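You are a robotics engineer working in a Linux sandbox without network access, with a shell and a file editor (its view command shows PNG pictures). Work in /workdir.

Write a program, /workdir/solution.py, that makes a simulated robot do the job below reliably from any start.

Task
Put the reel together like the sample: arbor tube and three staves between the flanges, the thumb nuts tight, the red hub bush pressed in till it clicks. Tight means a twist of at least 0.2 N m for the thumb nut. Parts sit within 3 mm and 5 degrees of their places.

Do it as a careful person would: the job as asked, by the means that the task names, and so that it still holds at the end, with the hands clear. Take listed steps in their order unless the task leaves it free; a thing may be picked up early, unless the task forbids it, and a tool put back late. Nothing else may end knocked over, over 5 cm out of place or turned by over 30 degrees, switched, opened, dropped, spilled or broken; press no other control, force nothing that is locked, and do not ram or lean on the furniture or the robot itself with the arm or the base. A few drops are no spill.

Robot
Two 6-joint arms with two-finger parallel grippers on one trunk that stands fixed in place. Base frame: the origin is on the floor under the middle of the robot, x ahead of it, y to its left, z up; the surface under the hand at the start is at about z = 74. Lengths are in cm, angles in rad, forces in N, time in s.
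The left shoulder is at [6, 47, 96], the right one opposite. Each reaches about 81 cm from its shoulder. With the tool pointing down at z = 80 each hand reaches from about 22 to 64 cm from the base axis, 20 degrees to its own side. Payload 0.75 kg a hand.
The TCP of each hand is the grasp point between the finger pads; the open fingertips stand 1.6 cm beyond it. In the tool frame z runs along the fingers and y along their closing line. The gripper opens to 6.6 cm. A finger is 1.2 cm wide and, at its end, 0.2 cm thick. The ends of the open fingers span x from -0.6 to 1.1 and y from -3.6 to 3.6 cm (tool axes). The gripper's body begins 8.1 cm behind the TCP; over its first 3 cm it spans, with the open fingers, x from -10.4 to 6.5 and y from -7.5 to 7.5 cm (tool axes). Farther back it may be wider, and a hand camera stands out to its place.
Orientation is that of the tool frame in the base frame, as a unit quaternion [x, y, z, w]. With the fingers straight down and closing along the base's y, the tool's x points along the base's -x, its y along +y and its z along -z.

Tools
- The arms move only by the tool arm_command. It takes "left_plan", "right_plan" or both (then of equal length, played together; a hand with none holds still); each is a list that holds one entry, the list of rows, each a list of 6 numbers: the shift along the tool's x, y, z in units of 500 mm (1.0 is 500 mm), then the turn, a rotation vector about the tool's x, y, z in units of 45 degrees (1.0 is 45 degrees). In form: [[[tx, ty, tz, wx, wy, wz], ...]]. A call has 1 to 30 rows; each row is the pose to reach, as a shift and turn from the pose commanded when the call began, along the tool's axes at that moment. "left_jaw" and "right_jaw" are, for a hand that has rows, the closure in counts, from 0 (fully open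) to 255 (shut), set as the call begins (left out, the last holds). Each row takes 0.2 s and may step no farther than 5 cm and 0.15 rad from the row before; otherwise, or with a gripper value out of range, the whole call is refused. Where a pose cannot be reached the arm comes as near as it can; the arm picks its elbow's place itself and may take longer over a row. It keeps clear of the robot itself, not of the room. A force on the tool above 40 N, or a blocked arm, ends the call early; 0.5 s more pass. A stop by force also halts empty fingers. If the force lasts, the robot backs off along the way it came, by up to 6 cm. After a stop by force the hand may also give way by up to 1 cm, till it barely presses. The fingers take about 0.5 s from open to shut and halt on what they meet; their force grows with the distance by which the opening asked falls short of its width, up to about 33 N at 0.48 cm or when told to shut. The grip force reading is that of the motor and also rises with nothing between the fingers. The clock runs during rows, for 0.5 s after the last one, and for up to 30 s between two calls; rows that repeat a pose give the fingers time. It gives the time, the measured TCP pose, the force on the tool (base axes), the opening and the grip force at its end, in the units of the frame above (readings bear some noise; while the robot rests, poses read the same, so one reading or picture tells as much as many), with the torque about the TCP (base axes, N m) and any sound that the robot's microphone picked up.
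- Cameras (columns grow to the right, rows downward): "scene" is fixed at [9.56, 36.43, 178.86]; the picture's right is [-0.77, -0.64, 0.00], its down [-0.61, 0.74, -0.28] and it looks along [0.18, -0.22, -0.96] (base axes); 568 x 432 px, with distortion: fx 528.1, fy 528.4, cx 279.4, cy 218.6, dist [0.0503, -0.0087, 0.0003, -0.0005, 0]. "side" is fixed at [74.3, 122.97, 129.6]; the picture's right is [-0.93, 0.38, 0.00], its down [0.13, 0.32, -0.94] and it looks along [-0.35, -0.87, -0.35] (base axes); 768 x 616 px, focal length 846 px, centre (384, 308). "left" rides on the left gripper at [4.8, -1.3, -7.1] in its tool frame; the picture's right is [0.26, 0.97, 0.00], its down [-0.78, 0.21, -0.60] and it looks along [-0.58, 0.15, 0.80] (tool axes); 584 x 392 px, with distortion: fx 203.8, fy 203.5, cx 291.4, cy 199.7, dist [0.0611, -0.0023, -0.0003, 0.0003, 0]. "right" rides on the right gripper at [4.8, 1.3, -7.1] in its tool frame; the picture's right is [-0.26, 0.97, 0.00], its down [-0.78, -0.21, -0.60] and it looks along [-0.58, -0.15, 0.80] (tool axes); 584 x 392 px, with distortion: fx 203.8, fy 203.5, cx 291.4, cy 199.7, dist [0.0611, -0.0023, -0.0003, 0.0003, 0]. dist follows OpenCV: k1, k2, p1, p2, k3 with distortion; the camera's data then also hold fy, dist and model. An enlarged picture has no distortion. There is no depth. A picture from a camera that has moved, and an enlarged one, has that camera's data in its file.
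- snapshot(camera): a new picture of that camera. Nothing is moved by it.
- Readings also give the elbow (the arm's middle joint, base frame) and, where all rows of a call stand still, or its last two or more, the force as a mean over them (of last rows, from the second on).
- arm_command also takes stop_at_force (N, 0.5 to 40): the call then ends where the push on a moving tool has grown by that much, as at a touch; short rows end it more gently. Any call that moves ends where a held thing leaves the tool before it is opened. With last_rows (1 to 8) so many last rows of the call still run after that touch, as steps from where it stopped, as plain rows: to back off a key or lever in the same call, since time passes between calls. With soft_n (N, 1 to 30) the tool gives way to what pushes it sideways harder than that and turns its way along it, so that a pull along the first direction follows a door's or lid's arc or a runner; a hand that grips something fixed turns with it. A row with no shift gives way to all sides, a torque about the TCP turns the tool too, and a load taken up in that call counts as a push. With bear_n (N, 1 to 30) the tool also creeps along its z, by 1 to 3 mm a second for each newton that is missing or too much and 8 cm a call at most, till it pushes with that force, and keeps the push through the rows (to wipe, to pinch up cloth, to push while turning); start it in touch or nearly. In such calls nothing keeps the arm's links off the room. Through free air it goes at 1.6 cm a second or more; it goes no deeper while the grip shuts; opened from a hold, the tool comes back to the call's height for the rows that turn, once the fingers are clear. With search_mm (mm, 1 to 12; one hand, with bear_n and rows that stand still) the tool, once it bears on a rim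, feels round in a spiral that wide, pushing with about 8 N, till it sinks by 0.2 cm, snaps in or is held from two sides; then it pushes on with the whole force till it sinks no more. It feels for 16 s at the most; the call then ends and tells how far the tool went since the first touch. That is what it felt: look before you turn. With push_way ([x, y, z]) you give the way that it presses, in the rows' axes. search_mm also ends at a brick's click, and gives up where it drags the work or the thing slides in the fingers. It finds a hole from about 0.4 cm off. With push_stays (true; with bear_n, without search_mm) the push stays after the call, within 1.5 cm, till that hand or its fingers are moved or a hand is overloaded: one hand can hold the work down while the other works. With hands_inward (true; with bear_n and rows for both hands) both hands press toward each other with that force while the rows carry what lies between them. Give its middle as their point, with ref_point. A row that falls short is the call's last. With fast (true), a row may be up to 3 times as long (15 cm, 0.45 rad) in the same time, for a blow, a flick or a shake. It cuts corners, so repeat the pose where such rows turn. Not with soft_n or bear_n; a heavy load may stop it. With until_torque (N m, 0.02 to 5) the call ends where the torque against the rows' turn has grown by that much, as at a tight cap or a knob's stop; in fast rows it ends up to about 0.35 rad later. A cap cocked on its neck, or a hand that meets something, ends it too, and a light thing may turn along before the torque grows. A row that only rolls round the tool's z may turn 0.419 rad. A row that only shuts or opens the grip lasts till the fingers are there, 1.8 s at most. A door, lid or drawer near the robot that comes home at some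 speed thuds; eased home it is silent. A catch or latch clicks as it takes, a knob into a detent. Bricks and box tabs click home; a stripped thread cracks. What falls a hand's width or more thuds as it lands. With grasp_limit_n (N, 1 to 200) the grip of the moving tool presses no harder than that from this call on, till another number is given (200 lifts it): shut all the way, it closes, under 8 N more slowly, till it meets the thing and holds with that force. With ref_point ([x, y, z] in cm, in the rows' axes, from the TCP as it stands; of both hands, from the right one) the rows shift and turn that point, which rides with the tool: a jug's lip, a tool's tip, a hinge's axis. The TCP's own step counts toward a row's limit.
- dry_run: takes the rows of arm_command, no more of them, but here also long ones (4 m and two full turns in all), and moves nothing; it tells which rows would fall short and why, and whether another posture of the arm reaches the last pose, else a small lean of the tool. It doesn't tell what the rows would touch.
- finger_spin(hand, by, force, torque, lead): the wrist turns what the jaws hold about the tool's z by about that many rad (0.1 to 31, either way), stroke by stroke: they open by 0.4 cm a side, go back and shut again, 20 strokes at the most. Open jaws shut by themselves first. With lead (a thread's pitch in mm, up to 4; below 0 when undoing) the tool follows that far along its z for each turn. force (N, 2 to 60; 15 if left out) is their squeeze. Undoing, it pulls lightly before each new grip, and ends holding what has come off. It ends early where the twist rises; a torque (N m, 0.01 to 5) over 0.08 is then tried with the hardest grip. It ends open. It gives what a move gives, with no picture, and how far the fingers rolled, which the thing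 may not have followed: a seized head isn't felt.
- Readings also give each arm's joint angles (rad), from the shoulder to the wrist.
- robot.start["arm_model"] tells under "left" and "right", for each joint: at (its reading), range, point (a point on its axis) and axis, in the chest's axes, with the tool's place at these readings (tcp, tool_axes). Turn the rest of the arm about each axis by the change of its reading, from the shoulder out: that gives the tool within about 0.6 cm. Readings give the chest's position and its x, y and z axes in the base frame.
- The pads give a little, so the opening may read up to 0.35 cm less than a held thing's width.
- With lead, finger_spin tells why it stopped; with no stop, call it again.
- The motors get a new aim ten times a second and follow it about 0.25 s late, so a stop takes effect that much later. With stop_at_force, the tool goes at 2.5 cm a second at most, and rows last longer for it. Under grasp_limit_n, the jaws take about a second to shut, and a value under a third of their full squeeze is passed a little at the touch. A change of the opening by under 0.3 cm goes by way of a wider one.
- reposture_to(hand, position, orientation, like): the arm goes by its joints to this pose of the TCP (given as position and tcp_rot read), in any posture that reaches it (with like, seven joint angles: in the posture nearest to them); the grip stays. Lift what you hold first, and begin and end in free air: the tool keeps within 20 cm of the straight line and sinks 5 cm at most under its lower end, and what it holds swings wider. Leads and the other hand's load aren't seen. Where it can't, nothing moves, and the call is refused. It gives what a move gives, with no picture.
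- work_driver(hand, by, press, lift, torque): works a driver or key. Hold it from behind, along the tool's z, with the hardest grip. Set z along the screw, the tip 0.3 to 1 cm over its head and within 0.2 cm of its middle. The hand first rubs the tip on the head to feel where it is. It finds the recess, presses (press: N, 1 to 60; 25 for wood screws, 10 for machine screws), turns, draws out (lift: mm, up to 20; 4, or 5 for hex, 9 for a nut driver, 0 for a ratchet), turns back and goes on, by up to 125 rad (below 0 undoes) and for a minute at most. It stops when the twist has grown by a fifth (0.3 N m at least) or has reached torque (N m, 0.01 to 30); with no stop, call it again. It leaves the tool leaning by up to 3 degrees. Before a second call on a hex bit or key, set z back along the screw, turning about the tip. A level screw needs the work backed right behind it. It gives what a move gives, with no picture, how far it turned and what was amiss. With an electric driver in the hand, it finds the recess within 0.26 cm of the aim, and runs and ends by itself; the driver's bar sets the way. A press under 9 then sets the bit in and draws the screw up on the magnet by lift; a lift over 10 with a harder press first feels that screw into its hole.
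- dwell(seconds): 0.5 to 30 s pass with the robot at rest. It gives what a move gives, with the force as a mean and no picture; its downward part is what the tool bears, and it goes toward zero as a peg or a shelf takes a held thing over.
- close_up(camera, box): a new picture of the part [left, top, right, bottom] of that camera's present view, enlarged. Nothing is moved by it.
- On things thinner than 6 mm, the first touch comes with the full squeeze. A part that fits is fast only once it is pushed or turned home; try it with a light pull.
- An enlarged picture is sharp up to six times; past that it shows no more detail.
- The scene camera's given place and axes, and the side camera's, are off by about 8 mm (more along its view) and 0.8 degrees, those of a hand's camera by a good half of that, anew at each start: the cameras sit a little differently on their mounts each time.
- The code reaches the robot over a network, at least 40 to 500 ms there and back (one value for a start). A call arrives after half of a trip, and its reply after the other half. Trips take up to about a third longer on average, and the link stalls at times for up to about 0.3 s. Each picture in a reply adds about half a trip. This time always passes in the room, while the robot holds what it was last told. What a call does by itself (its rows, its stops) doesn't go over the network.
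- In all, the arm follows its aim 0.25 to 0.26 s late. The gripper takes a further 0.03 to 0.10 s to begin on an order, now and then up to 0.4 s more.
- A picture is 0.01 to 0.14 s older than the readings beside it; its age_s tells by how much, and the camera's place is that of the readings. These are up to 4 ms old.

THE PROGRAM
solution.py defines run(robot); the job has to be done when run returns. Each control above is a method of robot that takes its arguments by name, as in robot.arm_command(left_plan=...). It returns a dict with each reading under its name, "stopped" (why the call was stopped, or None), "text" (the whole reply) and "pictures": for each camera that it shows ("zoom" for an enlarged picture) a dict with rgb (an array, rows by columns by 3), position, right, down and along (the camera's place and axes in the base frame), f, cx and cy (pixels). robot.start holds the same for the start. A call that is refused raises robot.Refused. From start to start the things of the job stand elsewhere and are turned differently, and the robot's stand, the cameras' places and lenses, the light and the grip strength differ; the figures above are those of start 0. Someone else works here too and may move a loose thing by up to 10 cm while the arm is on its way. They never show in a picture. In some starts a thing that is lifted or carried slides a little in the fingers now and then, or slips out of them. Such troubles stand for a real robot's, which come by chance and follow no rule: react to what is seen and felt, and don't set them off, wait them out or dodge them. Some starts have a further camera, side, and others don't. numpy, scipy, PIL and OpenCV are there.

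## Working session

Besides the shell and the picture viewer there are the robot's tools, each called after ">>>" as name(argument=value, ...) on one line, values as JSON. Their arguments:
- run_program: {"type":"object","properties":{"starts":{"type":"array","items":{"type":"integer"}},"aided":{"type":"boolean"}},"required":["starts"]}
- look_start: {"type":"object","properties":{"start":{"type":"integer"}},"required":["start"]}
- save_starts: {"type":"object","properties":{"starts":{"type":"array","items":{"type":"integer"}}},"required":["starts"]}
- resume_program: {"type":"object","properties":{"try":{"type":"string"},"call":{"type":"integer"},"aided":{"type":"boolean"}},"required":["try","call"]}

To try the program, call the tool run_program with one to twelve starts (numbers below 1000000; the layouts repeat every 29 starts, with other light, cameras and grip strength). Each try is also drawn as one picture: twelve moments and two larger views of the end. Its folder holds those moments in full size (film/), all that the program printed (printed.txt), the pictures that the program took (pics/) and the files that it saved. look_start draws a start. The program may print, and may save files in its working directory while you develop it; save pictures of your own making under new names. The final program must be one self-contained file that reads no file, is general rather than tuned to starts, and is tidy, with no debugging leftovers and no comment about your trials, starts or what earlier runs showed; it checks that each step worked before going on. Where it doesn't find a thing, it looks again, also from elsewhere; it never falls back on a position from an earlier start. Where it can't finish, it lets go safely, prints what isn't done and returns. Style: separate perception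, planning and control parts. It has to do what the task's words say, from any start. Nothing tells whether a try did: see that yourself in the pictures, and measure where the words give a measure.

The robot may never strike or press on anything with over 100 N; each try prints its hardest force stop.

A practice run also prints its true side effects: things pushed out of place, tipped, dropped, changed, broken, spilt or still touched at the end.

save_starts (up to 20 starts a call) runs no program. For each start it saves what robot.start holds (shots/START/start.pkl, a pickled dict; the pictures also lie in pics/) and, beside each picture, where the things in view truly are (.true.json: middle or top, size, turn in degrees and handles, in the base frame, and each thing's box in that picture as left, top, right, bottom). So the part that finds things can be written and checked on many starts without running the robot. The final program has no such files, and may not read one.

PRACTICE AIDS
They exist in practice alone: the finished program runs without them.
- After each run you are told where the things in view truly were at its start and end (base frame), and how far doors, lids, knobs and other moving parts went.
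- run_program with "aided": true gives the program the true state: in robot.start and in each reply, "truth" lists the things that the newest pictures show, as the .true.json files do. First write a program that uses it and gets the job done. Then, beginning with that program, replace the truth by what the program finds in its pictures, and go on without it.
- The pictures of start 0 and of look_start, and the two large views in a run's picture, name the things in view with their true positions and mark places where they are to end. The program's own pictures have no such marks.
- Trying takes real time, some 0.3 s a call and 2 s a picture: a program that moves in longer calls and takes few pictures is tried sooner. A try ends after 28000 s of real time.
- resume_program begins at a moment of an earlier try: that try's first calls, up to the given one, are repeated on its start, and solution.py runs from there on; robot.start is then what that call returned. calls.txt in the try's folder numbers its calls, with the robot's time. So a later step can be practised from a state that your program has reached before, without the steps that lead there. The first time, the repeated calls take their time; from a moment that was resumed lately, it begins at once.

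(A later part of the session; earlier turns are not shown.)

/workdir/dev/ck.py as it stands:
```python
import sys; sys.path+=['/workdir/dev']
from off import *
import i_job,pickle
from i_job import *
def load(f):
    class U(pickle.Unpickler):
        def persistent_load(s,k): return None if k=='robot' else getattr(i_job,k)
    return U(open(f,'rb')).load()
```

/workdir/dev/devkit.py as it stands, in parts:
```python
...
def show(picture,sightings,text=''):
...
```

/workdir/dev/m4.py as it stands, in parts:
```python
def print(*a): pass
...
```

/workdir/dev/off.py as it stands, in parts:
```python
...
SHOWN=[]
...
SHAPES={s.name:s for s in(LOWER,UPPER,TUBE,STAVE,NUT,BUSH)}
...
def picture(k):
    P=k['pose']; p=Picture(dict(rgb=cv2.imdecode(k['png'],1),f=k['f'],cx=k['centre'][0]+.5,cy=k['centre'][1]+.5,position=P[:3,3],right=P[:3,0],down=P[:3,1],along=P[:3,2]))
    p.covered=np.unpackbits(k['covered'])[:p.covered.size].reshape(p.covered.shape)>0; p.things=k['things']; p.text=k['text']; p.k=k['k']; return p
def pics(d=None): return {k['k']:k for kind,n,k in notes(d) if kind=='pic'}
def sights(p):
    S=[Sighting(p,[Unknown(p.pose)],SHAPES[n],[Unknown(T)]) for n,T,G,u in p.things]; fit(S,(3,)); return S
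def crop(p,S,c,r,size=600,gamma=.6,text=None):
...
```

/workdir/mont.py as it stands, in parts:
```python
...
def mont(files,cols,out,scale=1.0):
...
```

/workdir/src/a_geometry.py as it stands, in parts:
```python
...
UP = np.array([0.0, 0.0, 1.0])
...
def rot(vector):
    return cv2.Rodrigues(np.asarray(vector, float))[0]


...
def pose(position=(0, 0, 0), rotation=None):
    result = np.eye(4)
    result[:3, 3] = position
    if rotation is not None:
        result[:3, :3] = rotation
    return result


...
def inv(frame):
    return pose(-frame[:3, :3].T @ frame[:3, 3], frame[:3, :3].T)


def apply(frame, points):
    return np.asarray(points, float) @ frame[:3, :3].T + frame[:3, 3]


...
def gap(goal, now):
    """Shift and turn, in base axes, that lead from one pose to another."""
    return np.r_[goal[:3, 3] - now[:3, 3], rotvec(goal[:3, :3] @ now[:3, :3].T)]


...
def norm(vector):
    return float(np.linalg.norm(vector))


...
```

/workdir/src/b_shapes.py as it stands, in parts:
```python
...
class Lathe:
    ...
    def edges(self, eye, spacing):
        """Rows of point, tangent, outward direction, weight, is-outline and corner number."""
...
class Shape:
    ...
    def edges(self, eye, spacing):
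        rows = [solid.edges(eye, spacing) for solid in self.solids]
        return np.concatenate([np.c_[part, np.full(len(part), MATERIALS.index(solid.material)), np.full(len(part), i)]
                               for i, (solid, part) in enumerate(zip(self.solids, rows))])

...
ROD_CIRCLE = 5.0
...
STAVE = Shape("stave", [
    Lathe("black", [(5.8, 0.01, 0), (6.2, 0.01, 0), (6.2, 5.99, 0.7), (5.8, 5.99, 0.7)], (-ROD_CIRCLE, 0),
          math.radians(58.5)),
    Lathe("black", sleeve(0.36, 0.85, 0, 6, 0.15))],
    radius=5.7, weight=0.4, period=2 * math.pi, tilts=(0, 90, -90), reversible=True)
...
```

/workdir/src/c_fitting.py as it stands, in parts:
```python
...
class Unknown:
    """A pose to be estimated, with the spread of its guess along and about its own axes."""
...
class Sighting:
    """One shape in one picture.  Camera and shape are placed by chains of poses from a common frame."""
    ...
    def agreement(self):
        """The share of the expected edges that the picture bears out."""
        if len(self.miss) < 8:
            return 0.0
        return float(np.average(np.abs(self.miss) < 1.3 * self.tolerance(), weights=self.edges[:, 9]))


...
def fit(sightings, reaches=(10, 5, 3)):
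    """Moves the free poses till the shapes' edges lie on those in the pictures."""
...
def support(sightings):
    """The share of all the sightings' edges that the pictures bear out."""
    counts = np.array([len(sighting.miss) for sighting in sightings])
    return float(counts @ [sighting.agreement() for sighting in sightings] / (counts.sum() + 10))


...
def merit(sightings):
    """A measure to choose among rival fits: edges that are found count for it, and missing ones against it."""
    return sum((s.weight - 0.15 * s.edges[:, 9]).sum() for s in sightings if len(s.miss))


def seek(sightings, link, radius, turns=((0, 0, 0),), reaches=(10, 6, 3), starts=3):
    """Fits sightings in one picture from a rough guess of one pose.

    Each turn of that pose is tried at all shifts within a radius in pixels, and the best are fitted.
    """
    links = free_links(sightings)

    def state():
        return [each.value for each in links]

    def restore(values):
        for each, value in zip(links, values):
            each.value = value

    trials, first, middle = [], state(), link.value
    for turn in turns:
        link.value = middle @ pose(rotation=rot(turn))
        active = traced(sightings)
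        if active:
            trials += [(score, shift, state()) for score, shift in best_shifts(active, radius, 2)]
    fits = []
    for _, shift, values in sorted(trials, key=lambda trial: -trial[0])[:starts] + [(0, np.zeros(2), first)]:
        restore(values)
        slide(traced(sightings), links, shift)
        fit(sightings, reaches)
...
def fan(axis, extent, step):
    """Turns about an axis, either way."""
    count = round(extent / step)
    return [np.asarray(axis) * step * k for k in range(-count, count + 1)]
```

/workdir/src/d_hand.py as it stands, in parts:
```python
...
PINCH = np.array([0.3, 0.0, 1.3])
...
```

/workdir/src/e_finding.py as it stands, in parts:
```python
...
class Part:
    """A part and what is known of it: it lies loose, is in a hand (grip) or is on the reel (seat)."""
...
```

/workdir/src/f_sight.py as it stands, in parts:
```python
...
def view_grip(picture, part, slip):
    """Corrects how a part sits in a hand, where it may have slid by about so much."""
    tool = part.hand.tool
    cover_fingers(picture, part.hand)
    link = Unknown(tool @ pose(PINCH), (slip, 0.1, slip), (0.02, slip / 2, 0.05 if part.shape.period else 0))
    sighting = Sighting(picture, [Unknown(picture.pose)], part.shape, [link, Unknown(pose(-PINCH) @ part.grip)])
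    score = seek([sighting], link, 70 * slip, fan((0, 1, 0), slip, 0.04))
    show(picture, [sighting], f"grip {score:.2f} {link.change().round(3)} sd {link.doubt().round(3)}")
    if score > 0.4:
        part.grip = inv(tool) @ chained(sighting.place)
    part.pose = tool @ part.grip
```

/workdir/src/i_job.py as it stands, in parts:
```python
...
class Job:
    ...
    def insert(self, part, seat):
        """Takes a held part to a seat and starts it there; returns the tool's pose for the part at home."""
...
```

```bash
cd /workdir && ./L runs/032_start132 | sed -n '/^\[46[0-9]\]/,/^\[600\]/p' | grep -E "find thumb|move|rival|refresh|width" | cut -c1-100; grep -n "FARTHEST\|STAND_" src/d_hand.py; sed -n '/def from_stand/,/^class/p' src/d_hand.py; ls runs/032_start117/pics | head -5; python - <<'E'
import sys; sys.path.append('/workdir'); from mont import mont; import cv2,glob
ims=[cv2.resize(cv2.imread(sorted(glob.glob('/workdir/runs/032_start%d/pics/*zoom.png'%s))[0]),(876,588)) for s in (117,120,125)]+[cv2.resize(cv2.imread('/workdir/runs/032_start122/v%03d.jpg'%k),(876,588)) for k in (100,103,107)]
mont(ims,3,'/workdir/view/a.png',.65)
E
```

```text
[470] v140 refresh thumb nut 0.00 [ 0. 0. 0. -0. -0. -0.]
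[470] rival 0.0
[483] find thumb nut [ 33. -21. 75.] 0.82 1.19
[483] move thumb nut 1.19 0.0 [ 39. -29. 74.] 2.6
[486] v147 refresh thumb nut 0.74 [ 0.23 0.11 -0.06 -0. 0. -0.01]
[486] rival 0.7426470588235294
[501] v148 refresh thumb nut 0.76 [ 0. 0.02 -0.01 0. -0.01 -0. ]
[501] rival 0.7647058823529412
[514] width 0.0 2.6 25.5
[527] find thumb nut [ 33. -21. 75.] 0.82 1.19
[527] move thumb nut 1.19 0.0 [ 39. -29. 74.] 2.6
[530] v155 refresh thumb nut 0.74 [ 0.24 0.13 -0.06 0. -0. -0.01]
[530] rival 0.7573529411764707
[545] v156 refresh thumb nut 0.76 [-0. -0.02 0.01 0. -0. 0.01]
[545] rival 0.7583333333333334
[558] width 0.0 2.6 25.3
[571] find thumb nut [ 33. -21. 75.] 0.82 1.19
[571] move thumb nut 1.19 0.0 [ 39. -29. 74.] 2.6
[573] v163 refresh thumb nut 0.80 [ 0.12 0.03 0.04 -0.01 0.02 -0.03]
[577] v164 refresh thumb nut 0.82 [-0.02 -0.04 0.05 0. -0. -0.04]
[583] width 2.51 2.6 33.1
[591] v166 refresh thumb nut 0.82 [ 0.25 0.21 -0.11 0. -0. -0. ]
[593] v167 refresh thumb nut 0.82 [ 0.11 0.03 0.27 0. -0. 0. ]
[596] v168 refresh thumb nut 0.89 [-0.08 -0.06 0.08 0. -0. 0. ]
[599] width 2.45 2.55 33.1
[752] v197 refresh hub bush 0.90 [ 0.48 0.01 0.06 -0. -0. -0. ]
[755] v198 refresh hub bush 0.92 [-0.01 0.01 0.02 -0. -0. 0. ]
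[759] width 4.17 4.3 32.7
10:FARTHEST = 88.0
25:STAND_EDGE = (16.0, 82.0)
26:STAND_MARGIN = 2.6
56:    return np.linalg.norm(np.maximum(points[:, ::2] - STAND_EDGE, 0), axis=1).min() - STAND_MARGIN
def from_stand(tool):
    """How much farther the fingers and the camera are from the robot's stand than the robot keeps them."""
    points = apply(tool, np.r_[finger_points(FULL_OPENING), CAMERA_BACK])
    return np.linalg.norm(np.maximum(points[:, ::2] - STAND_EDGE, 0), axis=1).min() - STAND_MARGIN


def tool_pose(point, azimuth, lean=0.0, held_at=PINCH):
    """The tool over a point, with its camera facing the azimuth and its fingers leaning that way."""
    turn = rot(UP * azimuth) @ rot((0, -lean, 0)) @ POINTING_DOWN
    return pose(point - turn @ held_at, turn)


def azimuth_of(tool):
    return bearing(np.cross(tool[:3, 1], UP))


class Fingers:
000_left.json
000_left.png
000_right.json
000_right.png
000_scene.json
```

View /workdir/view/a.png

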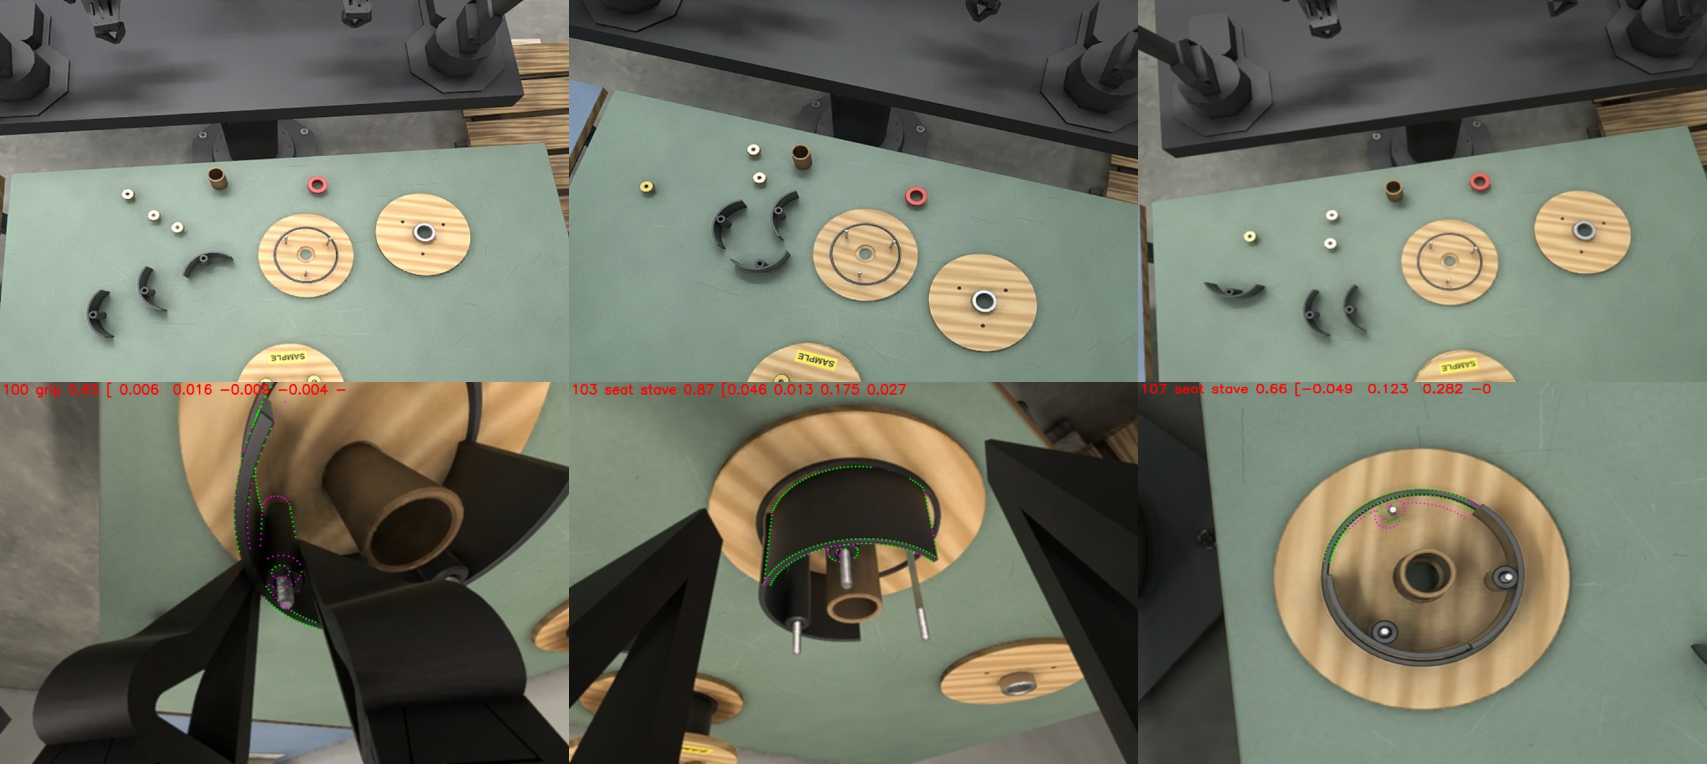

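```bash
cd /workdir && ./L runs/032_start122 | sed -n '/^\[21[0-9]\]/,/^\[225\]/p' | cut -c1-130; cat > /tmp/t.py <<'E'
import sys; sys.path+=['/workdir/dev','/workdir/src','/workdir']
from ck import *
P=pics('032_start122'); ims=[]
for k in (92,94,100):
    p=picture(P[k]); S=sights(p); im=crop(p,S,apply(p.things[0][1],[0,0,3])*1,5.5,760,.55,str(k)); ims.append(im[:,120:640])
mont(ims,3,'/workdir/view/a.png',1)
E
python /tmp/t.py; cat runs/03[012]*/log.txt | grep -E "v[0-9]+ seat" | sed -E 's/.*seat ([a-z ]+) ([0-9.]+) .*/\1:\2/' | sort | awk -F: '{a[$1]=a[$1]" "$2} END{for(k in a){n=split(a[k],v," "); printf "%s %d:",k,n; for(i=1;i<=n&&i<32;i++) printf " %s",v[i]; print " ...",v[int(n/2)]}}'
```

```text
[210] v88 grip 0.65 [-0.019 -0.014 0.029 -0.001 -0. -0. ]
[210] v89 reel 0.80 [-0.017 -0.013 0.002 -0.001 0.003 -0.001] [0.86, 0.84, 0.78]
[214] over [-0.01 0.01 -0.27]
[215] down [-0.28 -0.21 -0.06] [0.5, 0.0, 9.0]
[216] v90 grip 0.70 [ 0.049 0.009 -0.046 0.001 0.021 -0.002]
[216] v91 reel 0.85 [ 0.019 0.022 -0.006 -0.002 0.004 0.003] [0.9, 0.93, 0.82]
[216] seen stave [0.14 0.31 0.09] [0.024 0.005 0.002]
[218] v92 grip 0.73 [ 0.122 0.034 -0.124 0.005 0.016 0.008]
[218] v93 reel 0.81 [-0.007 -0.029 0.008 -0.001 0.003 -0.003] [0.86, 0.85, 0.8]
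[224] over [ 0.03 -0.01 -0.37]
[225] down [-0.3 -0.14 -0.19] [-1.4, -1.6, 7.9]
arbor tube 33: 0.29 0.31 0.34 0.66 0.67 0.76 0.85 0.87 0.89 0.89 0.89 0.90 0.90 0.90 0.91 0.91 0.91 0.91 0.91 0.92 0.92 0.93 0.93 0.93 0.93 0.94 0.94 0.96 0.96 0.97 0.97 ... 0.91
thumb nut 180: 0.11 0.14 0.14 0.14 0.15 0.16 0.17 0.18 0.19 0.20 0.23 0.26 0.29 0.29 0.29 0.31 0.31 0.31 0.31 0.32 0.32 0.34 0.34 0.34 0.34 0.35 0.36 0.36 0.37 0.38 0.39 ... 0.90
stave 107: 0.22 0.22 0.24 0.24 0.25 0.25 0.27 0.29 0.50 0.58 0.59 0.59 0.64 0.65 0.65 0.65 0.65 0.66 0.66 0.66 0.66 0.67 0.70 0.72 0.74 0.74 0.75 0.79 0.80 0.80 0.80 ... 0.86
hub bush 31: 0.69 0.80 0.88 0.88 0.89 0.90 0.90 0.90 0.91 0.91 0.92 0.92 0.93 0.94 0.95 0.95 0.95 0.95 0.95 0.96 0.96 0.96 0.96 0.96 0.97 0.98 0.98 0.98 0.98 0.99 1.00 ... 0.95
upper flange 28: 0.16 0.17 0.17 0.17 0.17 0.18 0.91 0.91 0.93 0.93 0.94 0.94 0.94 0.94 0.95 0.95 0.95 0.95 0.95 0.95 0.95 0.96 0.96 0.96 0.96 0.97 0.97 0.97 ... 0.94
```

View /workdir/view/a.png

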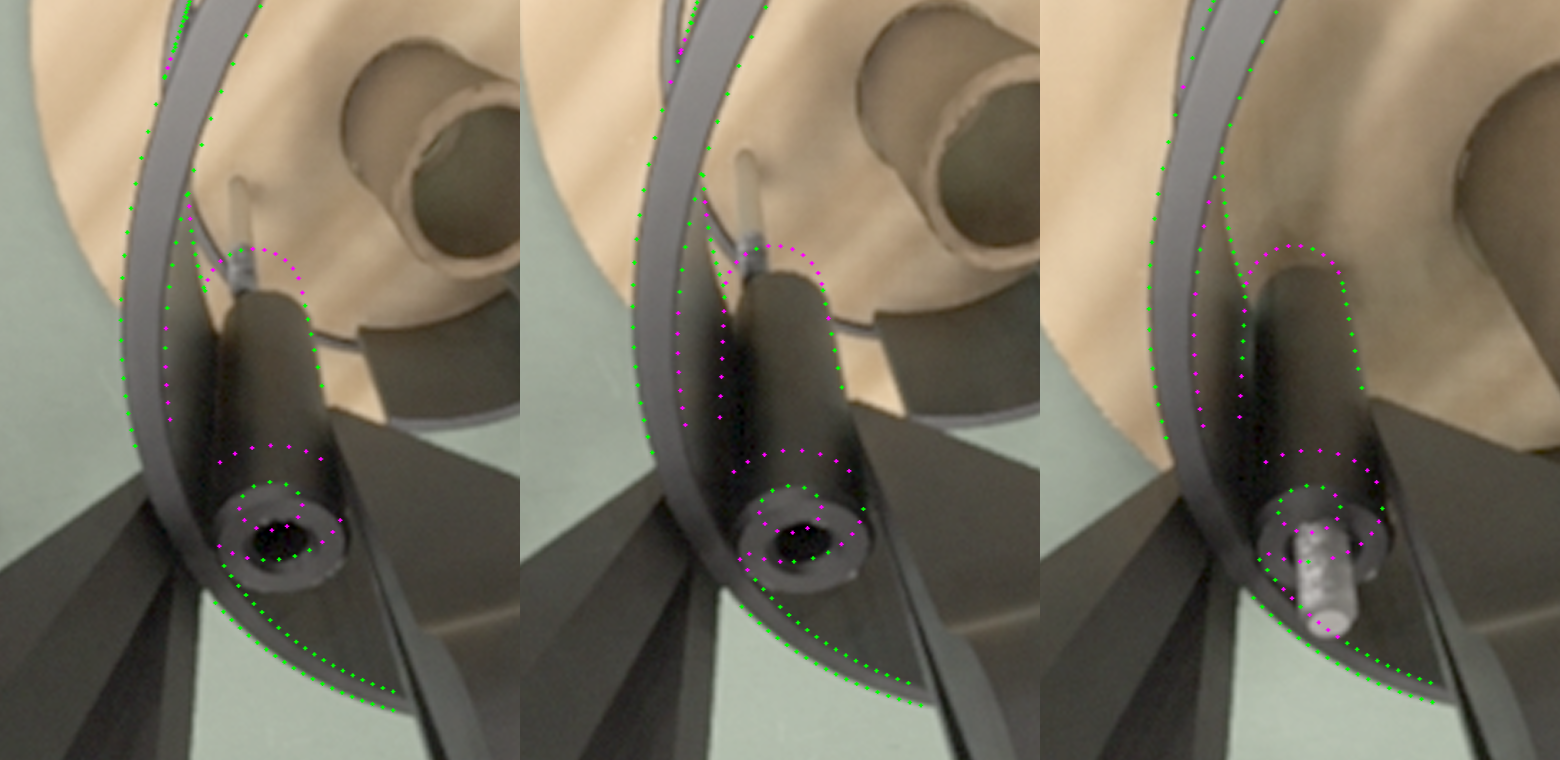

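```bash
cd /workdir && ./L runs/032_start122 | sed -n '/^\[1[4-9][0-9]\]/,/^\[210\]/p' | grep -E "grip|refresh|width|down|CHECK|miss"| cut -c1-100 | tail -32; grep -n "fan(" src/*.py | cut -c1-170
```

```text
[141] v52 grip 0.73 [-0.005 -0.004 0.008 0. -0.001 0. ]
[144] down [-0.24 -0.29 -0.03] [1.3, 0.9, 7.5]
[145] v54 grip 0.70 [-0.093 -0.037 0.115 -0.006 0.024 -0.009]
[147] v56 grip 0.84 [-0.454 0.074 0.044 -0.015 0.012 -0.091]
[150] down [-0.03 0.04 0.88] [1.6, 0.6, -0.6]
[151] v58 grip 0.84 [-0.007 0.002 0.003 -0.001 0.001 -0.002]
[153] v60 grip 0.83 [ 0.017 0.003 -0.022 0.001 0.006 -0. ]
[161] CHECKPOINT 7 False
[163] v64 refresh stave 0.82 [ 0. -0.65 -0.08 -0. -0. 0. ]
[166] v65 refresh stave 0.87 [-0.02 0.01 0. -0. 0. -0. ]
[167] grasp miss [0.07 0.02 0.01]
[168] width 1.99 2.05 26.2
[171] v66 grip 0.71 [ 0.468 -0.062 0.027 0.002 0.01 0.013]
[173] v68 grip 0.68 [ 0.02 0.014 -0.029 0. 0. 0. ]
[179] down [-0.2 -0.14 0.01] [-2.1, -1.8, 6.1]
[180] v70 grip 0.69 [-0.03 -0. -0.004 0.019 0.006 -0.017]
[182] v72 grip 0.66 [ 0. -0.004 0.002 0.003 -0.002 0. ]
[186] down [-0.2 -0.15 0.01] [-1.1, -1.1, 5.8]
[187] v74 grip 0.66 [-0.018 0.006 -0.005 0.005 0.002 -0.01 ]
[189] v76 grip 0.61 [ 0.059 0.017 -0.051 -0.001 0.007 0.006]
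[195] down [-0.2 -0.19 -0.02] [-2.0, -1.4, 7.8]
[196] v78 grip 0.65 [-0.004 0.006 -0.01 0. 0.004 -0.006]
[198] v80 grip 0.65 [ 0.03 -0.003 -0.01 -0.003 0.009 0.006]
[202] down [-0.29 -0.19 -0.04] [0.5, 0.0, 9.6]
[203] v82 grip 0.65 [ 0.005 0.007 -0.019 0.005 0.011 -0.009]
[205] v84 grip 0.65 [ 0.027 0.024 -0.046 0. 0.003 -0.002]
[207] down [-0.29 -0.17 -0.08] [-2.5, -3.2, 7.3]
[208] v86 grip 0.67 [-0.023 -0.009 0.017 0.005 0.017 -0.015]
[210] v88 grip 0.65 [-0.019 -0.014 0.029 -0.001 -0. -0. ]
src/c_fitting.py:306:def fan(axis, extent, step):
src/f_sight.py:192:             fan(UP, doubt / 10 if part.shape.period or not part.standing else 0, 0.05))
src/f_sight.py:218:        score = seek(sightings, link, 2, fan(UP, twist, 0.035), (6, 3), 2 + int(twist))
src/f_sight.py:260:    score = seek([sighting], link, 70 * slip, fan((0, 1, 0), slip, 0.04))
```

```bash
cd /workdir && cat > /tmp/e.py <<'E'
import sys; sys.path.insert(0,'/workdir'); from sub import *
sub('src/c_fitting.py','turns=((0, 0, 0),), reaches','turns=(np.eye(4),), reaches')
sub('src/c_fitting.py','link.value = middle @ pose(rotation=rot(turn))','link.value = middle @ turn')
cut('src/c_fitting.py','def fan(',None,'''def fan(axis, extent, step, pivot=(0, 0, 0)):
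    """Turns about an axis through a pivot, either way."""
    count = round(extent / step)
    return [pose(pivot, rot(np.multiply(axis, step * k))) @ inv(pose(pivot)) for k in range(-count, count + 1)]
''')
E
python /tmp/e.py; cat > /tmp/t.py <<'E'
import sys; sys.path+=['/workdir/dev','/workdir/src','/workdir']
from ck import *
out=[]
for run in sorted(glob.glob('/workdir/runs/03[02]*')):
    run=run.split('/')[-1]; last=0
    for k,v in pics(run).items():
        if not v['text'].startswith('grip') or v['things'][0][0]!='stave': continue
        p=picture(v); n,T,G,u=p.things[0]; R=[]
        for turn in fan(UP,.2,.05,(-5,0,0)):
            l=Unknown(T@turn,.3,.05); s=Sighting(p,[Unknown(p.pose)],STAVE,[l]); fit([s],(6,3,3)); R.append((round(merit([s]),1),round(support([s]),2),gap(inv(T)@l.value,np.eye(4)).round(2)))
        b=max(R,key=lambda r:r[0]); out.append((run,k,v['text'][:40],R[4][:2],b))
print(len(out),np.percentile([o[4][1] for o in out],[0,2,10,50,90]))
for o in out:
    if norm(o[4][2][:3])>.15: print(*o)
E
python /tmp/t.py | cut -c1-170 | head -50
```

```text
366 [0.51  0.703 0.78  0.86  0.9  ]
030_start11 61 grip 0.84 [ 0.    -0.029  0.152 -0.008 - (np.float64(40.6), 0.83) (np.float64(40.7), 0.79, array([-0.05, -0.6 ,  0.01, -0.  ,  0.  , -0.12]))
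030_start14 64 grip 0.58 [ 0.405 -0.094 -0.308 -0.014   (np.float64(27.7), 0.58) (np.float64(34.3), 0.7, array([ 0.03,  0.66, -0.03,  0.  , -0.01,  0.11]))
030_start14 66 grip 0.68 [ 0.192  0.011 -0.068  0.02  - (np.float64(34.4), 0.68) (np.float64(51.1), 0.84, array([-0.01,  0.69, -0.03, -0.  , -0.  ,  0.13]))
030_start14 68 grip 0.64 [-0.015 -0.002  0.011  0.002   (np.float64(32.4), 0.65) (np.float64(48.0), 0.8, array([-0.02,  0.66, -0.02, -0.  ,  0.  ,  0.13]))
030_start14 70 grip 0.64 [ 0.002 -0.001 -0.009 -0.001   (np.float64(31.7), 0.65) (np.float64(47.3), 0.84, array([-0.02,  0.66, -0.02, -0.  ,  0.  ,  0.13]))
030_start14 72 grip 0.69 [-0.032  0.003  0.027 -0.003   (np.float64(32.1), 0.7) (np.float64(47.4), 0.86, array([-0.02,  0.62, -0.  , -0.  ,  0.  ,  0.12]))
030_start14 74 grip 0.64 [ 0.012 -0.004 -0.002  0.001   (np.float64(31.6), 0.64) (np.float64(45.1), 0.82, array([-0.02,  0.64, -0.01, -0.  ,  0.  ,  0.12]))
030_start14 76 grip 0.71 [ 0.04   0.008 -0.052  0.004 - (np.float64(36.8), 0.71) (np.float64(49.8), 0.86, array([-0.02,  0.69, -0.02, -0.  ,  0.  ,  0.13]))
030_start14 78 grip 0.53 [0.406 0.019 0.376 0.011 0.393 (np.float64(16.8), 0.5) (np.float64(21.0), 0.51, array([-0.02,  0.94, -0.02, -0.01, -0.02,  0.17]))
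030_start14 141 grip 0.77 [-0.013  0.033 -0.162  0.01    (np.float64(28.7), 0.75) (np.float64(29.9), 0.74, array([ 0.  , -0.59, -0.03,  0.  , -0.01, -0.12]))
030_start15 70 grip 0.80 [ 0.003  0.003  0.001 -0.001 - (np.float64(49.2), 0.82) (np.float64(50.4), 0.89, array([-0.06,  0.14,  0.05, -0.01,  0.01,  0.04]))
030_start19 21 grip 0.72 [ 0.171 -0.062  0.013 -0.001 - (np.float64(28.9), 0.72) (np.float64(37.3), 0.86, array([ 0.  , -0.66,  0.22,  0.01,  0.01, -0.11]))
030_start19 49 grip 0.66 [ 0.523 -0.056  0.143  0.008 - (np.float64(32.2), 0.68) (np.float64(40.2), 0.77, array([-0.05,  0.35,  0.07, -0.02,  0.  ,  0.09]))
030_start19 51 grip 0.73 [ 0.108  0.016 -0.074 -0.005   (np.float64(42.4), 0.74) (np.float64(60.9), 0.87, array([-0.02,  0.56,  0.  ,  0.  , -0.  ,  0.11]))
030_start19 53 grip 0.75 [ 0.18   0.079 -0.262  0.019   (np.float64(42.3), 0.75) (np.float64(55.4), 0.81, array([-0.04,  0.71,  0.03,  0.01, -0.01,  0.14]))
030_start19 55 grip 0.73 [ 0.065  0.016 -0.058 -0.      (np.float64(43.1), 0.74) (np.float64(54.0), 0.8, array([-0.02,  0.79,  0.  ,  0.01, -0.01,  0.15]))
030_start19 57 grip 0.72 [ 0.044  0.013 -0.038 -0.002   (np.float64(34.5), 0.74) (np.float64(46.3), 0.76, array([ 0.04,  0.85, -0.07,  0.01, -0.01,  0.15]))
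030_start19 59 grip 0.63 [-0.076 -0.039  0.131 -0.003 - (np.float64(27.4), 0.63) (np.float64(55.8), 0.8, array([ 0.01,  0.82, -0.16,  0.02,  0.  ,  0.13]))
030_start19 181 grip 0.62 [ 0.434 -0.027 -0.006  0.003 - (np.float64(37.3), 0.62) (np.float64(58.5), 0.9, array([-0.  ,  0.51, -0.04, -0.  , -0.  ,  0.1 ]))
030_start21 70 grip 0.82 [-0.037  0.007 -0.006 -0.002   (np.float64(40.3), 0.81) (np.float64(42.6), 0.69, array([ 0.01,  0.52, -0.05,  0.01, -0.  ,  0.09]))
032_start118 68 grip 0.76 [-0.012 -0.022 -0.089  0.012   (np.float64(22.2), 0.73) (np.float64(23.7), 0.7, array([-0.06, -1.1 , -0.  ,  0.02, -0.02, -0.24]))
032_start122 30 grip 0.68 [ 0.448 -0.086  0.155  0.01  - (np.float64(42.1), 0.68) (np.float64(49.7), 0.79, array([-0.03,  0.37,  0.05, -0.02,  0.  ,  0.1 ]))
032_start122 32 grip 0.73 [ 0.108  0.035 -0.114 -0.003   (np.float64(43.1), 0.73) (np.float64(60.5), 0.85, array([ 0.01,  0.59, -0.04,  0.  , -0.  ,  0.11]))
032_start122 34 grip 0.69 [ 0.003  0.005 -0.019  0.      (np.float64(38.4), 0.71) (np.float64(55.6), 0.84, array([-0.01,  0.59, -0.07,  0.  ,  0.  ,  0.11]))
032_start122 36 grip 0.70 [-0.029 -0.005  0.02   0.001 - (np.float64(38.7), 0.7) (np.float64(55.8), 0.83, array([-0.01,  0.56, -0.06, -0.  ,  0.  ,  0.11]))
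032_start122 38 grip 0.65 [-0.1   -0.03   0.089 -0.004   (np.float64(38.2), 0.67) (np.float64(54.8), 0.79, array([-0.07,  0.3 ,  0.09, -0.02,  0.01,  0.09]))
032_start122 40 grip 0.71 [ 0.017  0.007 -0.024 -0.      (np.float64(40.6), 0.71) (np.float64(60.9), 0.87, array([-0.06,  0.31,  0.09, -0.02,  0.  ,  0.09]))
032_start122 42 grip 0.68 [ 0.155  0.059 -0.179  0.002   (np.float64(37.7), 0.69) (np.float64(60.2), 0.9, array([ 0.  ,  0.58, -0.07,  0.  ,  0.  ,  0.1 ]))
032_start122 44 grip 0.70 [ 0.081  0.033 -0.098  0.002   (np.float64(38.7), 0.7) (np.float64(58.1), 0.82, array([ 0.04,  0.77, -0.2 ,  0.02,  0.  ,  0.11]))
032_start122 46 grip 0.68 [-0.067 -0.026  0.083 -0.002 - (np.float64(33.9), 0.65) (np.float64(62.8), 0.83, array([ 0.02,  0.65, -0.14,  0.01,  0.01,  0.1 ]))
032_start122 48 grip 0.68 [-0.151 -0.048  0.151 -0.002 - (np.float64(37.5), 0.67) (np.float64(63.3), 0.81, array([-0.03,  0.41, -0.  , -0.01,  0.01,  0.09]))
032_start122 50 grip 0.68 [ 0.102  0.036 -0.114  0.002   (np.float64(38.3), 0.71) (np.float64(56.8), 0.87, array([-0.01,  0.51, -0.04, -0.  ,  0.  ,  0.1 ]))
032_start122 52 grip 0.73 [-0.005 -0.004  0.008  0.    - (np.float64(40.8), 0.73) (np.float64(63.5), 0.87, array([-0.01,  0.54, -0.05, -0.  ,  0.  ,  0.1 ]))
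032_start122 54 grip 0.70 [-0.093 -0.037  0.115 -0.006   (np.float64(39.2), 0.69) (np.float64(59.4), 0.82, array([-0.03,  0.42,  0.01, -0.01,  0.  ,  0.09]))
032_start122 66 grip 0.71 [ 0.468 -0.062  0.027  0.002   (np.float64(42.8), 0.72) (np.float64(59.0), 0.87, array([-0.02,  0.55, -0.  ,  0.01, -0.  ,  0.11]))
032_start122 68 grip 0.68 [ 0.02   0.014 -0.029  0.      (np.float64(35.4), 0.64) (np.float64(56.9), 0.84, array([-0.  ,  0.58, -0.03,  0.01, -0.  ,  0.11]))
032_start122 70 grip 0.69 [-0.03  -0.    -0.004  0.019   (np.float64(38.2), 0.71) (np.float64(43.6), 0.82, array([-0.  ,  0.51, -0.01,  0.  , -0.  ,  0.1 ]))
032_start122 72 grip 0.66 [ 0.    -0.004  0.002  0.003 - (np.float64(36.0), 0.67) (np.float64(43.0), 0.82, array([-0.02,  0.5 , -0.01,  0.  ,  0.  ,  0.1 ]))
032_start122 74 grip 0.66 [-0.018  0.006 -0.005  0.005   (np.float64(36.4), 0.66) (np.float64(42.5), 0.83, array([-0.02,  0.44,  0.02, -0.  , -0.  ,  0.09]))
032_start122 76 grip 0.61 [ 0.059  0.017 -0.051 -0.001   (np.float64(32.5), 0.61) (np.float64(38.7), 0.78, array([-0.01,  0.56, -0.05,  0.  ,  0.  ,  0.1 ]))
032_start122 78 grip 0.65 [-0.004  0.006 -0.01   0.      (np.float64(33.7), 0.65) (np.float64(39.5), 0.81, array([-0.  ,  0.55, -0.05,  0.  ,  0.  ,  0.1 ]))
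032_start122 80 grip 0.65 [ 0.03  -0.003 -0.01  -0.003   (np.float64(35.1), 0.65) (np.float64(42.6), 0.83, array([ 0.  ,  0.6 , -0.06,  0.01, -0.  ,  0.11]))
032_start122 82 grip 0.65 [ 0.005  0.007 -0.019  0.005   (np.float64(34.6), 0.64) (np.float64(41.1), 0.82, array([ 0.01,  0.61, -0.06,  0.01, -0.  ,  0.11]))
032_start122 84 grip 0.65 [ 0.027  0.024 -0.046  0.      (np.float64(33.0), 0.65) (np.float64(39.5), 0.83, array([ 0.03,  0.65, -0.1 ,  0.01, -0.  ,  0.11]))
032_start122 86 grip 0.67 [-0.023 -0.009  0.017  0.005   (np.float64(34.6), 0.66) (np.float64(51.3), 0.79, array([ 0.01,  0.59, -0.1 ,  0.  ,  0.  ,  0.1 ]))
032_start122 88 grip 0.65 [-0.019 -0.014  0.029 -0.001 - (np.float64(34.7), 0.65) (np.float64(52.3), 0.78, array([ 0.  ,  0.57, -0.06,  0.  ,  0.  ,  0.1 ]))
032_start122 90 grip 0.70 [ 0.049  0.009 -0.046  0.001   (np.float64(35.9), 0.67) (np.float64(57.2), 0.8, array([ 0.02,  0.69, -0.14,  0.01,  0.  ,  0.11]))
032_start122 92 grip 0.73 [ 0.122  0.034 -0.124  0.005   (np.float64(38.2), 0.73) (np.float64(47.5), 0.81, array([ 0.01,  0.73, -0.04,  0.01, -0.01,  0.13]))
032_start122 94 grip 0.63 [-0.212 -0.041  0.206 -0.009   (np.float64(38.9), 0.64) (np.float64(56.9), 0.77, array([ 0.01,  0.54, -0.06, -0.  ,  0.  ,  0.1 ]))
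```

```bash
cd /workdir && cat > /tmp/e.py <<'E'
import sys; sys.path.insert(0,'/workdir'); from sub import *
cut('src/f_sight.py','    link = Unknown(tool @ pose(PINCH), (slip','    show(picture, [sighting], f"grip','''    link = Unknown(tool @ pose(PINCH), (2 * slip, 0.1, 1.5 * slip), (0.02, slip / 2, 0.05 if part.shape.period else 0))
    held = pose(-PINCH) @ part.grip
    sighting = Sighting(picture, [Unknown(picture.pose)], part.shape, [link, Unknown(held)])
    score = seek([sighting], link, 70 * slip, fan((0, 1, 0), slip, 0.04))
    if part.shape is STAVE:
        # A stave looks much the same when it is moved along its own arc.
        along_arc = fan(held[:3, 2], 0.15, 0.05, apply(held, (-ROD_CIRCLE, 0, 0)))
        score = seek([sighting], link, 0, along_arc, (6, 3), len(along_arc))
''')
E
python /tmp/e.py; cat > /tmp/t.py <<'E'
import sys; sys.path+=['/workdir/dev','/workdir/src','/workdir']
from ck import *
import f_sight,types,time
f_sight.cover_fingers=lambda*a:None
out=[]
for run in sorted(glob.glob('/workdir/runs/03[02]*')):
    job=load(sorted(glob.glob(run+'/ck_*.pkl'),key=lambda f:int(f.split('_')[-1][:-4]))[2]); run=run.split('/')[-1]; prev=None
    for k,v in pics(run).items():
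        if v['text'].startswith('refresh'): prev=None
        if not v['text'].startswith('grip') or v['things'][0][0]=='upper flange': continue
        p=picture(v); n,T,G,u=p.things[0]; tool=p.pose@inv(job.cameras[job.left if n=='hub bush' else job.right].mount)
        part=Part(SHAPES[n],G); part.hand=types.SimpleNamespace(tool=tool); part.grip=inv(tool)@G if prev is None else prev
        view_grip(p,part,.3); prev=part.grip
        out.append((run,k,n,v['text'][5:9],SHOWN[-1][2][5:60],gap(inv(T)@part.pose,np.eye(4)).round(2))); SHOWN.clear()
for n in SHAPES:
    s=[float(o[4][:4]) for o in out if o[2]==n]
    if s: print(n,len(s),np.percentile(s,[0,2,10,50,90]))
last=None
for o in out:
    if (norm(o[5][:3])>.12 and (last is None or o[1]-last>2)) or float(o[4][:4])<.66: print(*o)
    last=o[1] if norm(o[5][:3])>.12 else None
E
python /tmp/t.py | cut -c1-170 | head -50
```

```text
arbor tube 100 [0.68 0.72 0.78 0.85 0.89]
stave 366 [0.52  0.726 0.78  0.85  0.9  ]
thumb nut 229 [0.68 0.69 0.73 0.79 0.83]
hub bush 76 [0.8  0.8  0.83 0.89 0.92]
030_start11 19 arbor tube 0.81 0.83 [ 0.013 -0.001 -0.015  0.     0.001  0.   ] sd [0. [ 0.42  0.21 -0.17  0.02 -0.05 -0.  ]
030_start11 37 stave 0.83 0.83 [-0.005  0.001 -0.024 -0.001  0.005 -0.004] sd [0. [-0.05  0.11 -0.12  0.02  0.01 -0.01]
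030_start14 64 stave 0.58 0.52 [ 0.479 -0.086 -0.375 -0.012  0.064  0.002] sd [0. [-0.03 -0.1   0.01 -0.    0.   -0.01]
030_start14 66 stave 0.68 0.82 [-0.468  0.083  0.396 -0.05  -0.067 -0.109] sd [0. [-0.    0.7  -0.04 -0.   -0.    0.12]
030_start18 64 stave 0.87 0.82 [ 0.088 -0.011 -0.063 -0.004 -0.    -0.012] sd [0. [-0.03  0.13  0.02  0.    0.    0.02]
030_start19 49 stave 0.66 0.78 [ 0.095 -0.03   0.05   0.005  0.007 -0.077] sd [0. [-0.05  0.33  0.08 -0.02  0.    0.09]
030_start19 181 stave 0.62 0.90 [-0.109 -0.024  0.038  0.003 -0.001 -0.101] sd [0. [ 0.    0.52 -0.04 -0.   -0.    0.1 ]
030_start20 40 stave 0.78 0.84 [ 0.003  0.004  0.    -0.003 -0.    -0.   ] sd [0. [-0.06  0.16 -0.17  0.02  0.02 -0.01]
032_start117 38 stave 0.58 0.59 [-0.102 -0.039  0.205  0.003  0.035 -0.077] sd [0. [-0.  0. -0.  0.  0.  0.]
032_start117 71 stave 0.74 0.77 [ 0.097 -0.01  -0.093 -0.004  0.001 -0.011] sd [0. [ 0.    0.14 -0.   -0.   -0.    0.03]
032_start122 30 stave 0.68 0.75 [-0.008 -0.045  0.082  0.009  0.005 -0.111] sd [0. [-0.04  0.35  0.07 -0.02  0.    0.09]
032_start122 66 stave 0.71 0.85 [-0.069 -0.041  0.028  0.005  0.003 -0.094] sd [0. [-0.02  0.55  0.    0.01 -0.    0.11]
032_start124 65 stave 0.79 0.93 [ 0.078 -0.011 -0.087 -0.004  0.005 -0.004] sd [0. [ 0.03  0.11 -0.08  0.03  0.   -0.01]
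032_start125 40 stave 0.78 0.82 [-0.076  0.026 -0.154  0.007  0.025 -0.025] sd [0. [ 0.01 -0.06  0.15 -0.02 -0.01  0.02]
032_start125 64 stave 0.73 0.74 [ 0.088  0.012 -0.112  0.006  0.026  0.005] sd [0. [ 0.01 -0.19  0.1  -0.02 -0.   -0.01]
032_start132 40 stave 0.68 0.78 [ 0.014  0.028 -0.209  0.012  0.025 -0.025] sd [0. [ 0.02 -0.08  0.19 -0.02 -0.01  0.03]
032_start132 46 stave 0.68 0.81 [-0.071 -0.009  0.058  0.004 -0.009 -0.096] sd [0. [-0.02  0.25 -0.01 -0.    0.    0.05]
```

```bash
cd /workdir && sed -i 's/(2 \* slip, 0.1, 1.5 \* slip), (0.02, slip \/ 2, 0.05 if/(1.5 * slip, 0.1, 1.5 * slip), (0.02, slip \/ 2, 0.08 if/' src/f_sight.py; cat > /tmp/t.py <<'E'
import sys; sys.path+=['/workdir/dev','/workdir/src','/workdir']
from ck import *
out=[]
for run in sorted(glob.glob('/workdir/runs/03[012]*')):
    run=run.split('/')[-1]; P=pics(run)
    for k,v in P.items():
        if not v['text'].startswith('seat') : continue
        p=picture(v); n,T,G,u=p.things[0]
        mk=lambda:[Sighting(p,[Unknown(p.pose)],SHAPES[a],[Unknown(b)]) for a,b,c,d in P[k-1]['things'] if d]
        A=mk(); fit(A,(3,)); own=Sighting(p,[Unknown(p.pose)],SHAPES[n],[Unknown(T)]); B=mk()+[own]; fit(B,(3,))
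        if own.agreement()>.45: out.append((round(float((merit(B)-merit(A))/own.edges[:,9].sum()),2),run,k,n,round(own.agreement(),2),'scene' if p.pose[2,3]>150 else 'hand'))
out.sort(); print(len(out)); print(*out[:30],sep='\n')
E
python /tmp/t.py
```

```text
306
(-0.23, '030_start22', 83, 'lower flange', 0.69, 'hand')
(-0.17, '030_start11', 72, 'lower flange', 0.84, 'hand')
(-0.16, '032_start116', 45, 'stave', 0.52, 'scene')
(-0.02, '032_start116', 16, 'stave', 0.6, 'scene')
(-0.02, '032_start116', 38, 'stave', 0.59, 'scene')
(-0.01, '030_start18', 75, 'lower flange', 0.85, 'hand')
(-0.01, '032_start116', 27, 'stave', 0.58, 'scene')
(0.01, '032_start122', 107, 'stave', 0.64, 'scene')
(0.02, '032_start122', 112, 'stave', 0.66, 'scene')
(0.02, '032_start122', 117, 'stave', 0.66, 'scene')
(0.02, '032_start122', 122, 'stave', 0.65, 'scene')
(0.02, '032_start122', 127, 'stave', 0.65, 'scene')
(0.02, '032_start122', 132, 'stave', 0.65, 'scene')
(0.02, '032_start122', 137, 'stave', 0.66, 'scene')
(0.02, '032_start122', 142, 'stave', 0.67, 'scene')
(0.02, '032_start122', 147, 'stave', 0.64, 'scene')
(0.07, '030_start14', 168, 'lower flange', 0.49, 'hand')
(0.09, '030_start15', 143, 'lower flange', 0.58, 'hand')
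(0.1, '030_start15', 144, 'lower flange', 0.61, 'hand')
(0.1, '030_start15', 167, 'lower flange', 0.67, 'hand')
(0.1, '030_start20', 98, 'lower flange', 0.57, 'hand')
(0.11, '030_start14', 169, 'lower flange', 0.58, 'hand')
(0.11, '030_start21', 158, 'lower flange', 0.68, 'hand')
(0.11, '030_start21', 159, 'lower flange', 0.7, 'hand')
(0.12, '030_start10', 75, 'lower flange', 1.0, 'hand')
(0.12, '030_start21', 83, 'lower flange', 0.73, 'hand')
(0.13, '030_start11', 112, 'lower flange', 0.66, 'hand')
(0.13, '030_start20', 99, 'lower flange', 0.63, 'hand')
(0.14, '030_start10', 113, 'lower flange', 0.46, 'hand')
(0.14, '030_start11', 110, 'lower flange', 0.63, 'hand')
```

```bash
cd /workdir && sed -i 's/03\[012\]/03[12]/; s/out\[:30\]/out[13:24]/' /tmp/t.py; python /tmp/t.py; ./L runs/032_start116 | grep -E "find |STOCK|move|TROUBLE|work spot|heard" | cut -c1-90 | head -60 | tr '\n' ' '; python - <<'E'
import sys; sys.path.append('/workdir'); from mont import mont; import cv2,glob
ims=[cv2.resize(cv2.imread(sorted(glob.glob('/workdir/runs/032_start116/pics/*zoom.png'))[0]),(876,660))]
mont(ims,1,'/workdir/view/a.png',1)
E
```

```text
179
(0.26, '032_start118', 47, 'stave', 0.72, 'hand')
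(0.27, '032_start117', 74, 'stave', 0.73, 'hand')
(0.28, '032_start118', 71, 'stave', 0.69, 'hand')
(0.28, '032_start118', 109, 'thumb nut', 0.86, 'hand')
(0.28, '032_start132', 152, 'thumb nut', 0.91, 'scene')
(0.29, '031_start27', 109, 'thumb nut', 0.91, 'scene')
(0.29, '031_start27', 119, 'thumb nut', 0.91, 'scene')
(0.29, '031_start27', 159, 'thumb nut', 0.9, 'scene')
(0.29, '032_start116', 78, 'stave', 0.78, 'hand')
(0.29, '032_start118', 35, 'arbor tube', 0.72, 'hand')
(0.29, '032_start132', 144, 'thumb nut', 0.9, 'scene')
[7] find lower flange [41. 9. 75.] 0.95 0.0 [49] find lower flange [41. 9. 75.] 0.95 0.0 [51] find lower flange [41. 9. 75.] 0.95 0.0 [52] find upper flange [37. 41. 75.] 0.94 0.0 [53] find hub bush [26. 26. 75.] 0.91 0.0 [54] find arbor tube [ 25. -10. 78.] 0.94 0.0 [55] find stave [ 43. -26. 77.] 0.88 0.0 [56] find stave [20. 57. 77.] 0.36 1.72 [57] find stave [ 20. -38. 77.] 0.35 1.71 [58] find stave [ 20. -28. 77.] 0.38 1.73 [59] find stave [ 20. -18. 77.] 0.37 1.76 [60] find stave [20. 43. 77.] 0.34 1.76 [61] find stave [20. 28. 77.] 0.36 1.71 [62] find stave [20. 3. 77.] 0.43 1.78 [63] find thumb nut [ 31. -13. 75.] 0.79 0.0 [64] find thumb nut [ 31. -22. 75.] 0.73 0.0 [65] find thumb nut [31. -6. 75.] 0.76 0.0 [81] find lower flange [39. 7. 75.] 0.89 0.0 [82] find stave [ 41. -16. 77.] 0.77 0.0 [82] STOCK [('ange', 41.3, 9.6, 74.4, 0.0), ('ange', 36.3, 42.1, 74.4, 0.0), ('bush', 25.9 [82] work spot [26. 2.] ['arbor tube', 'thumb nut', 'stave'] [82] move arbor tube 0.0 0.0 [ 24. -16. 74.] 3.6 [98] move thumb nut 0.0 0.0 [ 42. -10. 74.] 2.6 [100] TROUBLE the thumb nut is not where it was [107] find lower flange [41. 9. 75.] 0.95 0.0 [108] find upper flange [37. 41. 75.] 0.94 0.0 [109] find hub bush [26. 26. 75.] 0.91 0.0 [110] find arbor tube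 [ 25. -15. 78.] 0.94 0.0 [111] find stave [ 43. -26. 77.] 0.88 0.0 [112] find stave [20. 56. 77.] 0.25 1.57 [113] find stave [ 20. -38. 77.] 0.35 1.71 [114] find stave [ 20. -28. 77.] 0.38 1.73 [115] find stave [20. 42. 77.] 0.35 1.76 [116] find stave [20. -7. 77.] 0.3 1.82 [117] find stave [ 20. -20. 77.] 0.38 1.74 [118] find stave [20. 27. 77.] 0.39 1.67 [119] find thumb nut [ 30. -13. 75.] 0.78 0.0 [120] find thumb nut [ 31. -22. 75.] 0.75 0.0 [121] find thumb nut [23. -7. 75.] 0.75 0.0 [137] find lower flange [39. 8. 75.] 0.89 0.0 [138] find stave [ 41. -16. 77.] 0.82 0.0 [138] STOCK [('ange', 41.3, 9.6, 74.4, 0.0), ('ange', 36.3, 42.1, 74.4, 0.0), ('bush', 25. [138] work spot [26. 2.] ['thumb nut', 'stave'] [138] move thumb nut 0.0 0.0 [ 42. -10. 74.] 2.6 [154] move stave 0.02 0.0 [ 54. -27. 74.] 0.4 [156] TROUBLE the stave is not where it was [163] find lower flange [41. 9. 75.] 0.95 0.0 [164] find upper flange [37. 41. 75.] 0.94 0.0 [165] find hub bush [26. 26. 75.] 0.91 0.0 [166] find arbor tube [ 25. -15. 78.] 0.94 0.0 [167] find stave [ 43. -26. 77.] 0.87 0.0 [168] find stave [20. 56. 77.] 0.27 1.62 [169] find stave [ 20. -38. 77.] 0.36 1.72 [170] find stave [ 20. -28. 77.] 0.38 1.73 [171] find stave [20. 42. 77.] 0.34 1.76 [172] find stave [20. 27. 77.] 0.39 1.67 [173] find stave [20. 14. 77.] 0.39 1.68 [174] find stave [ 20. -19. 77.] 0.36 1.76 [175] find thumb nut [ 30. -13. 75.] 0.78 0.0 [176] find thumb nut [ 31. -22. 75.] 0.76 0.0 
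```

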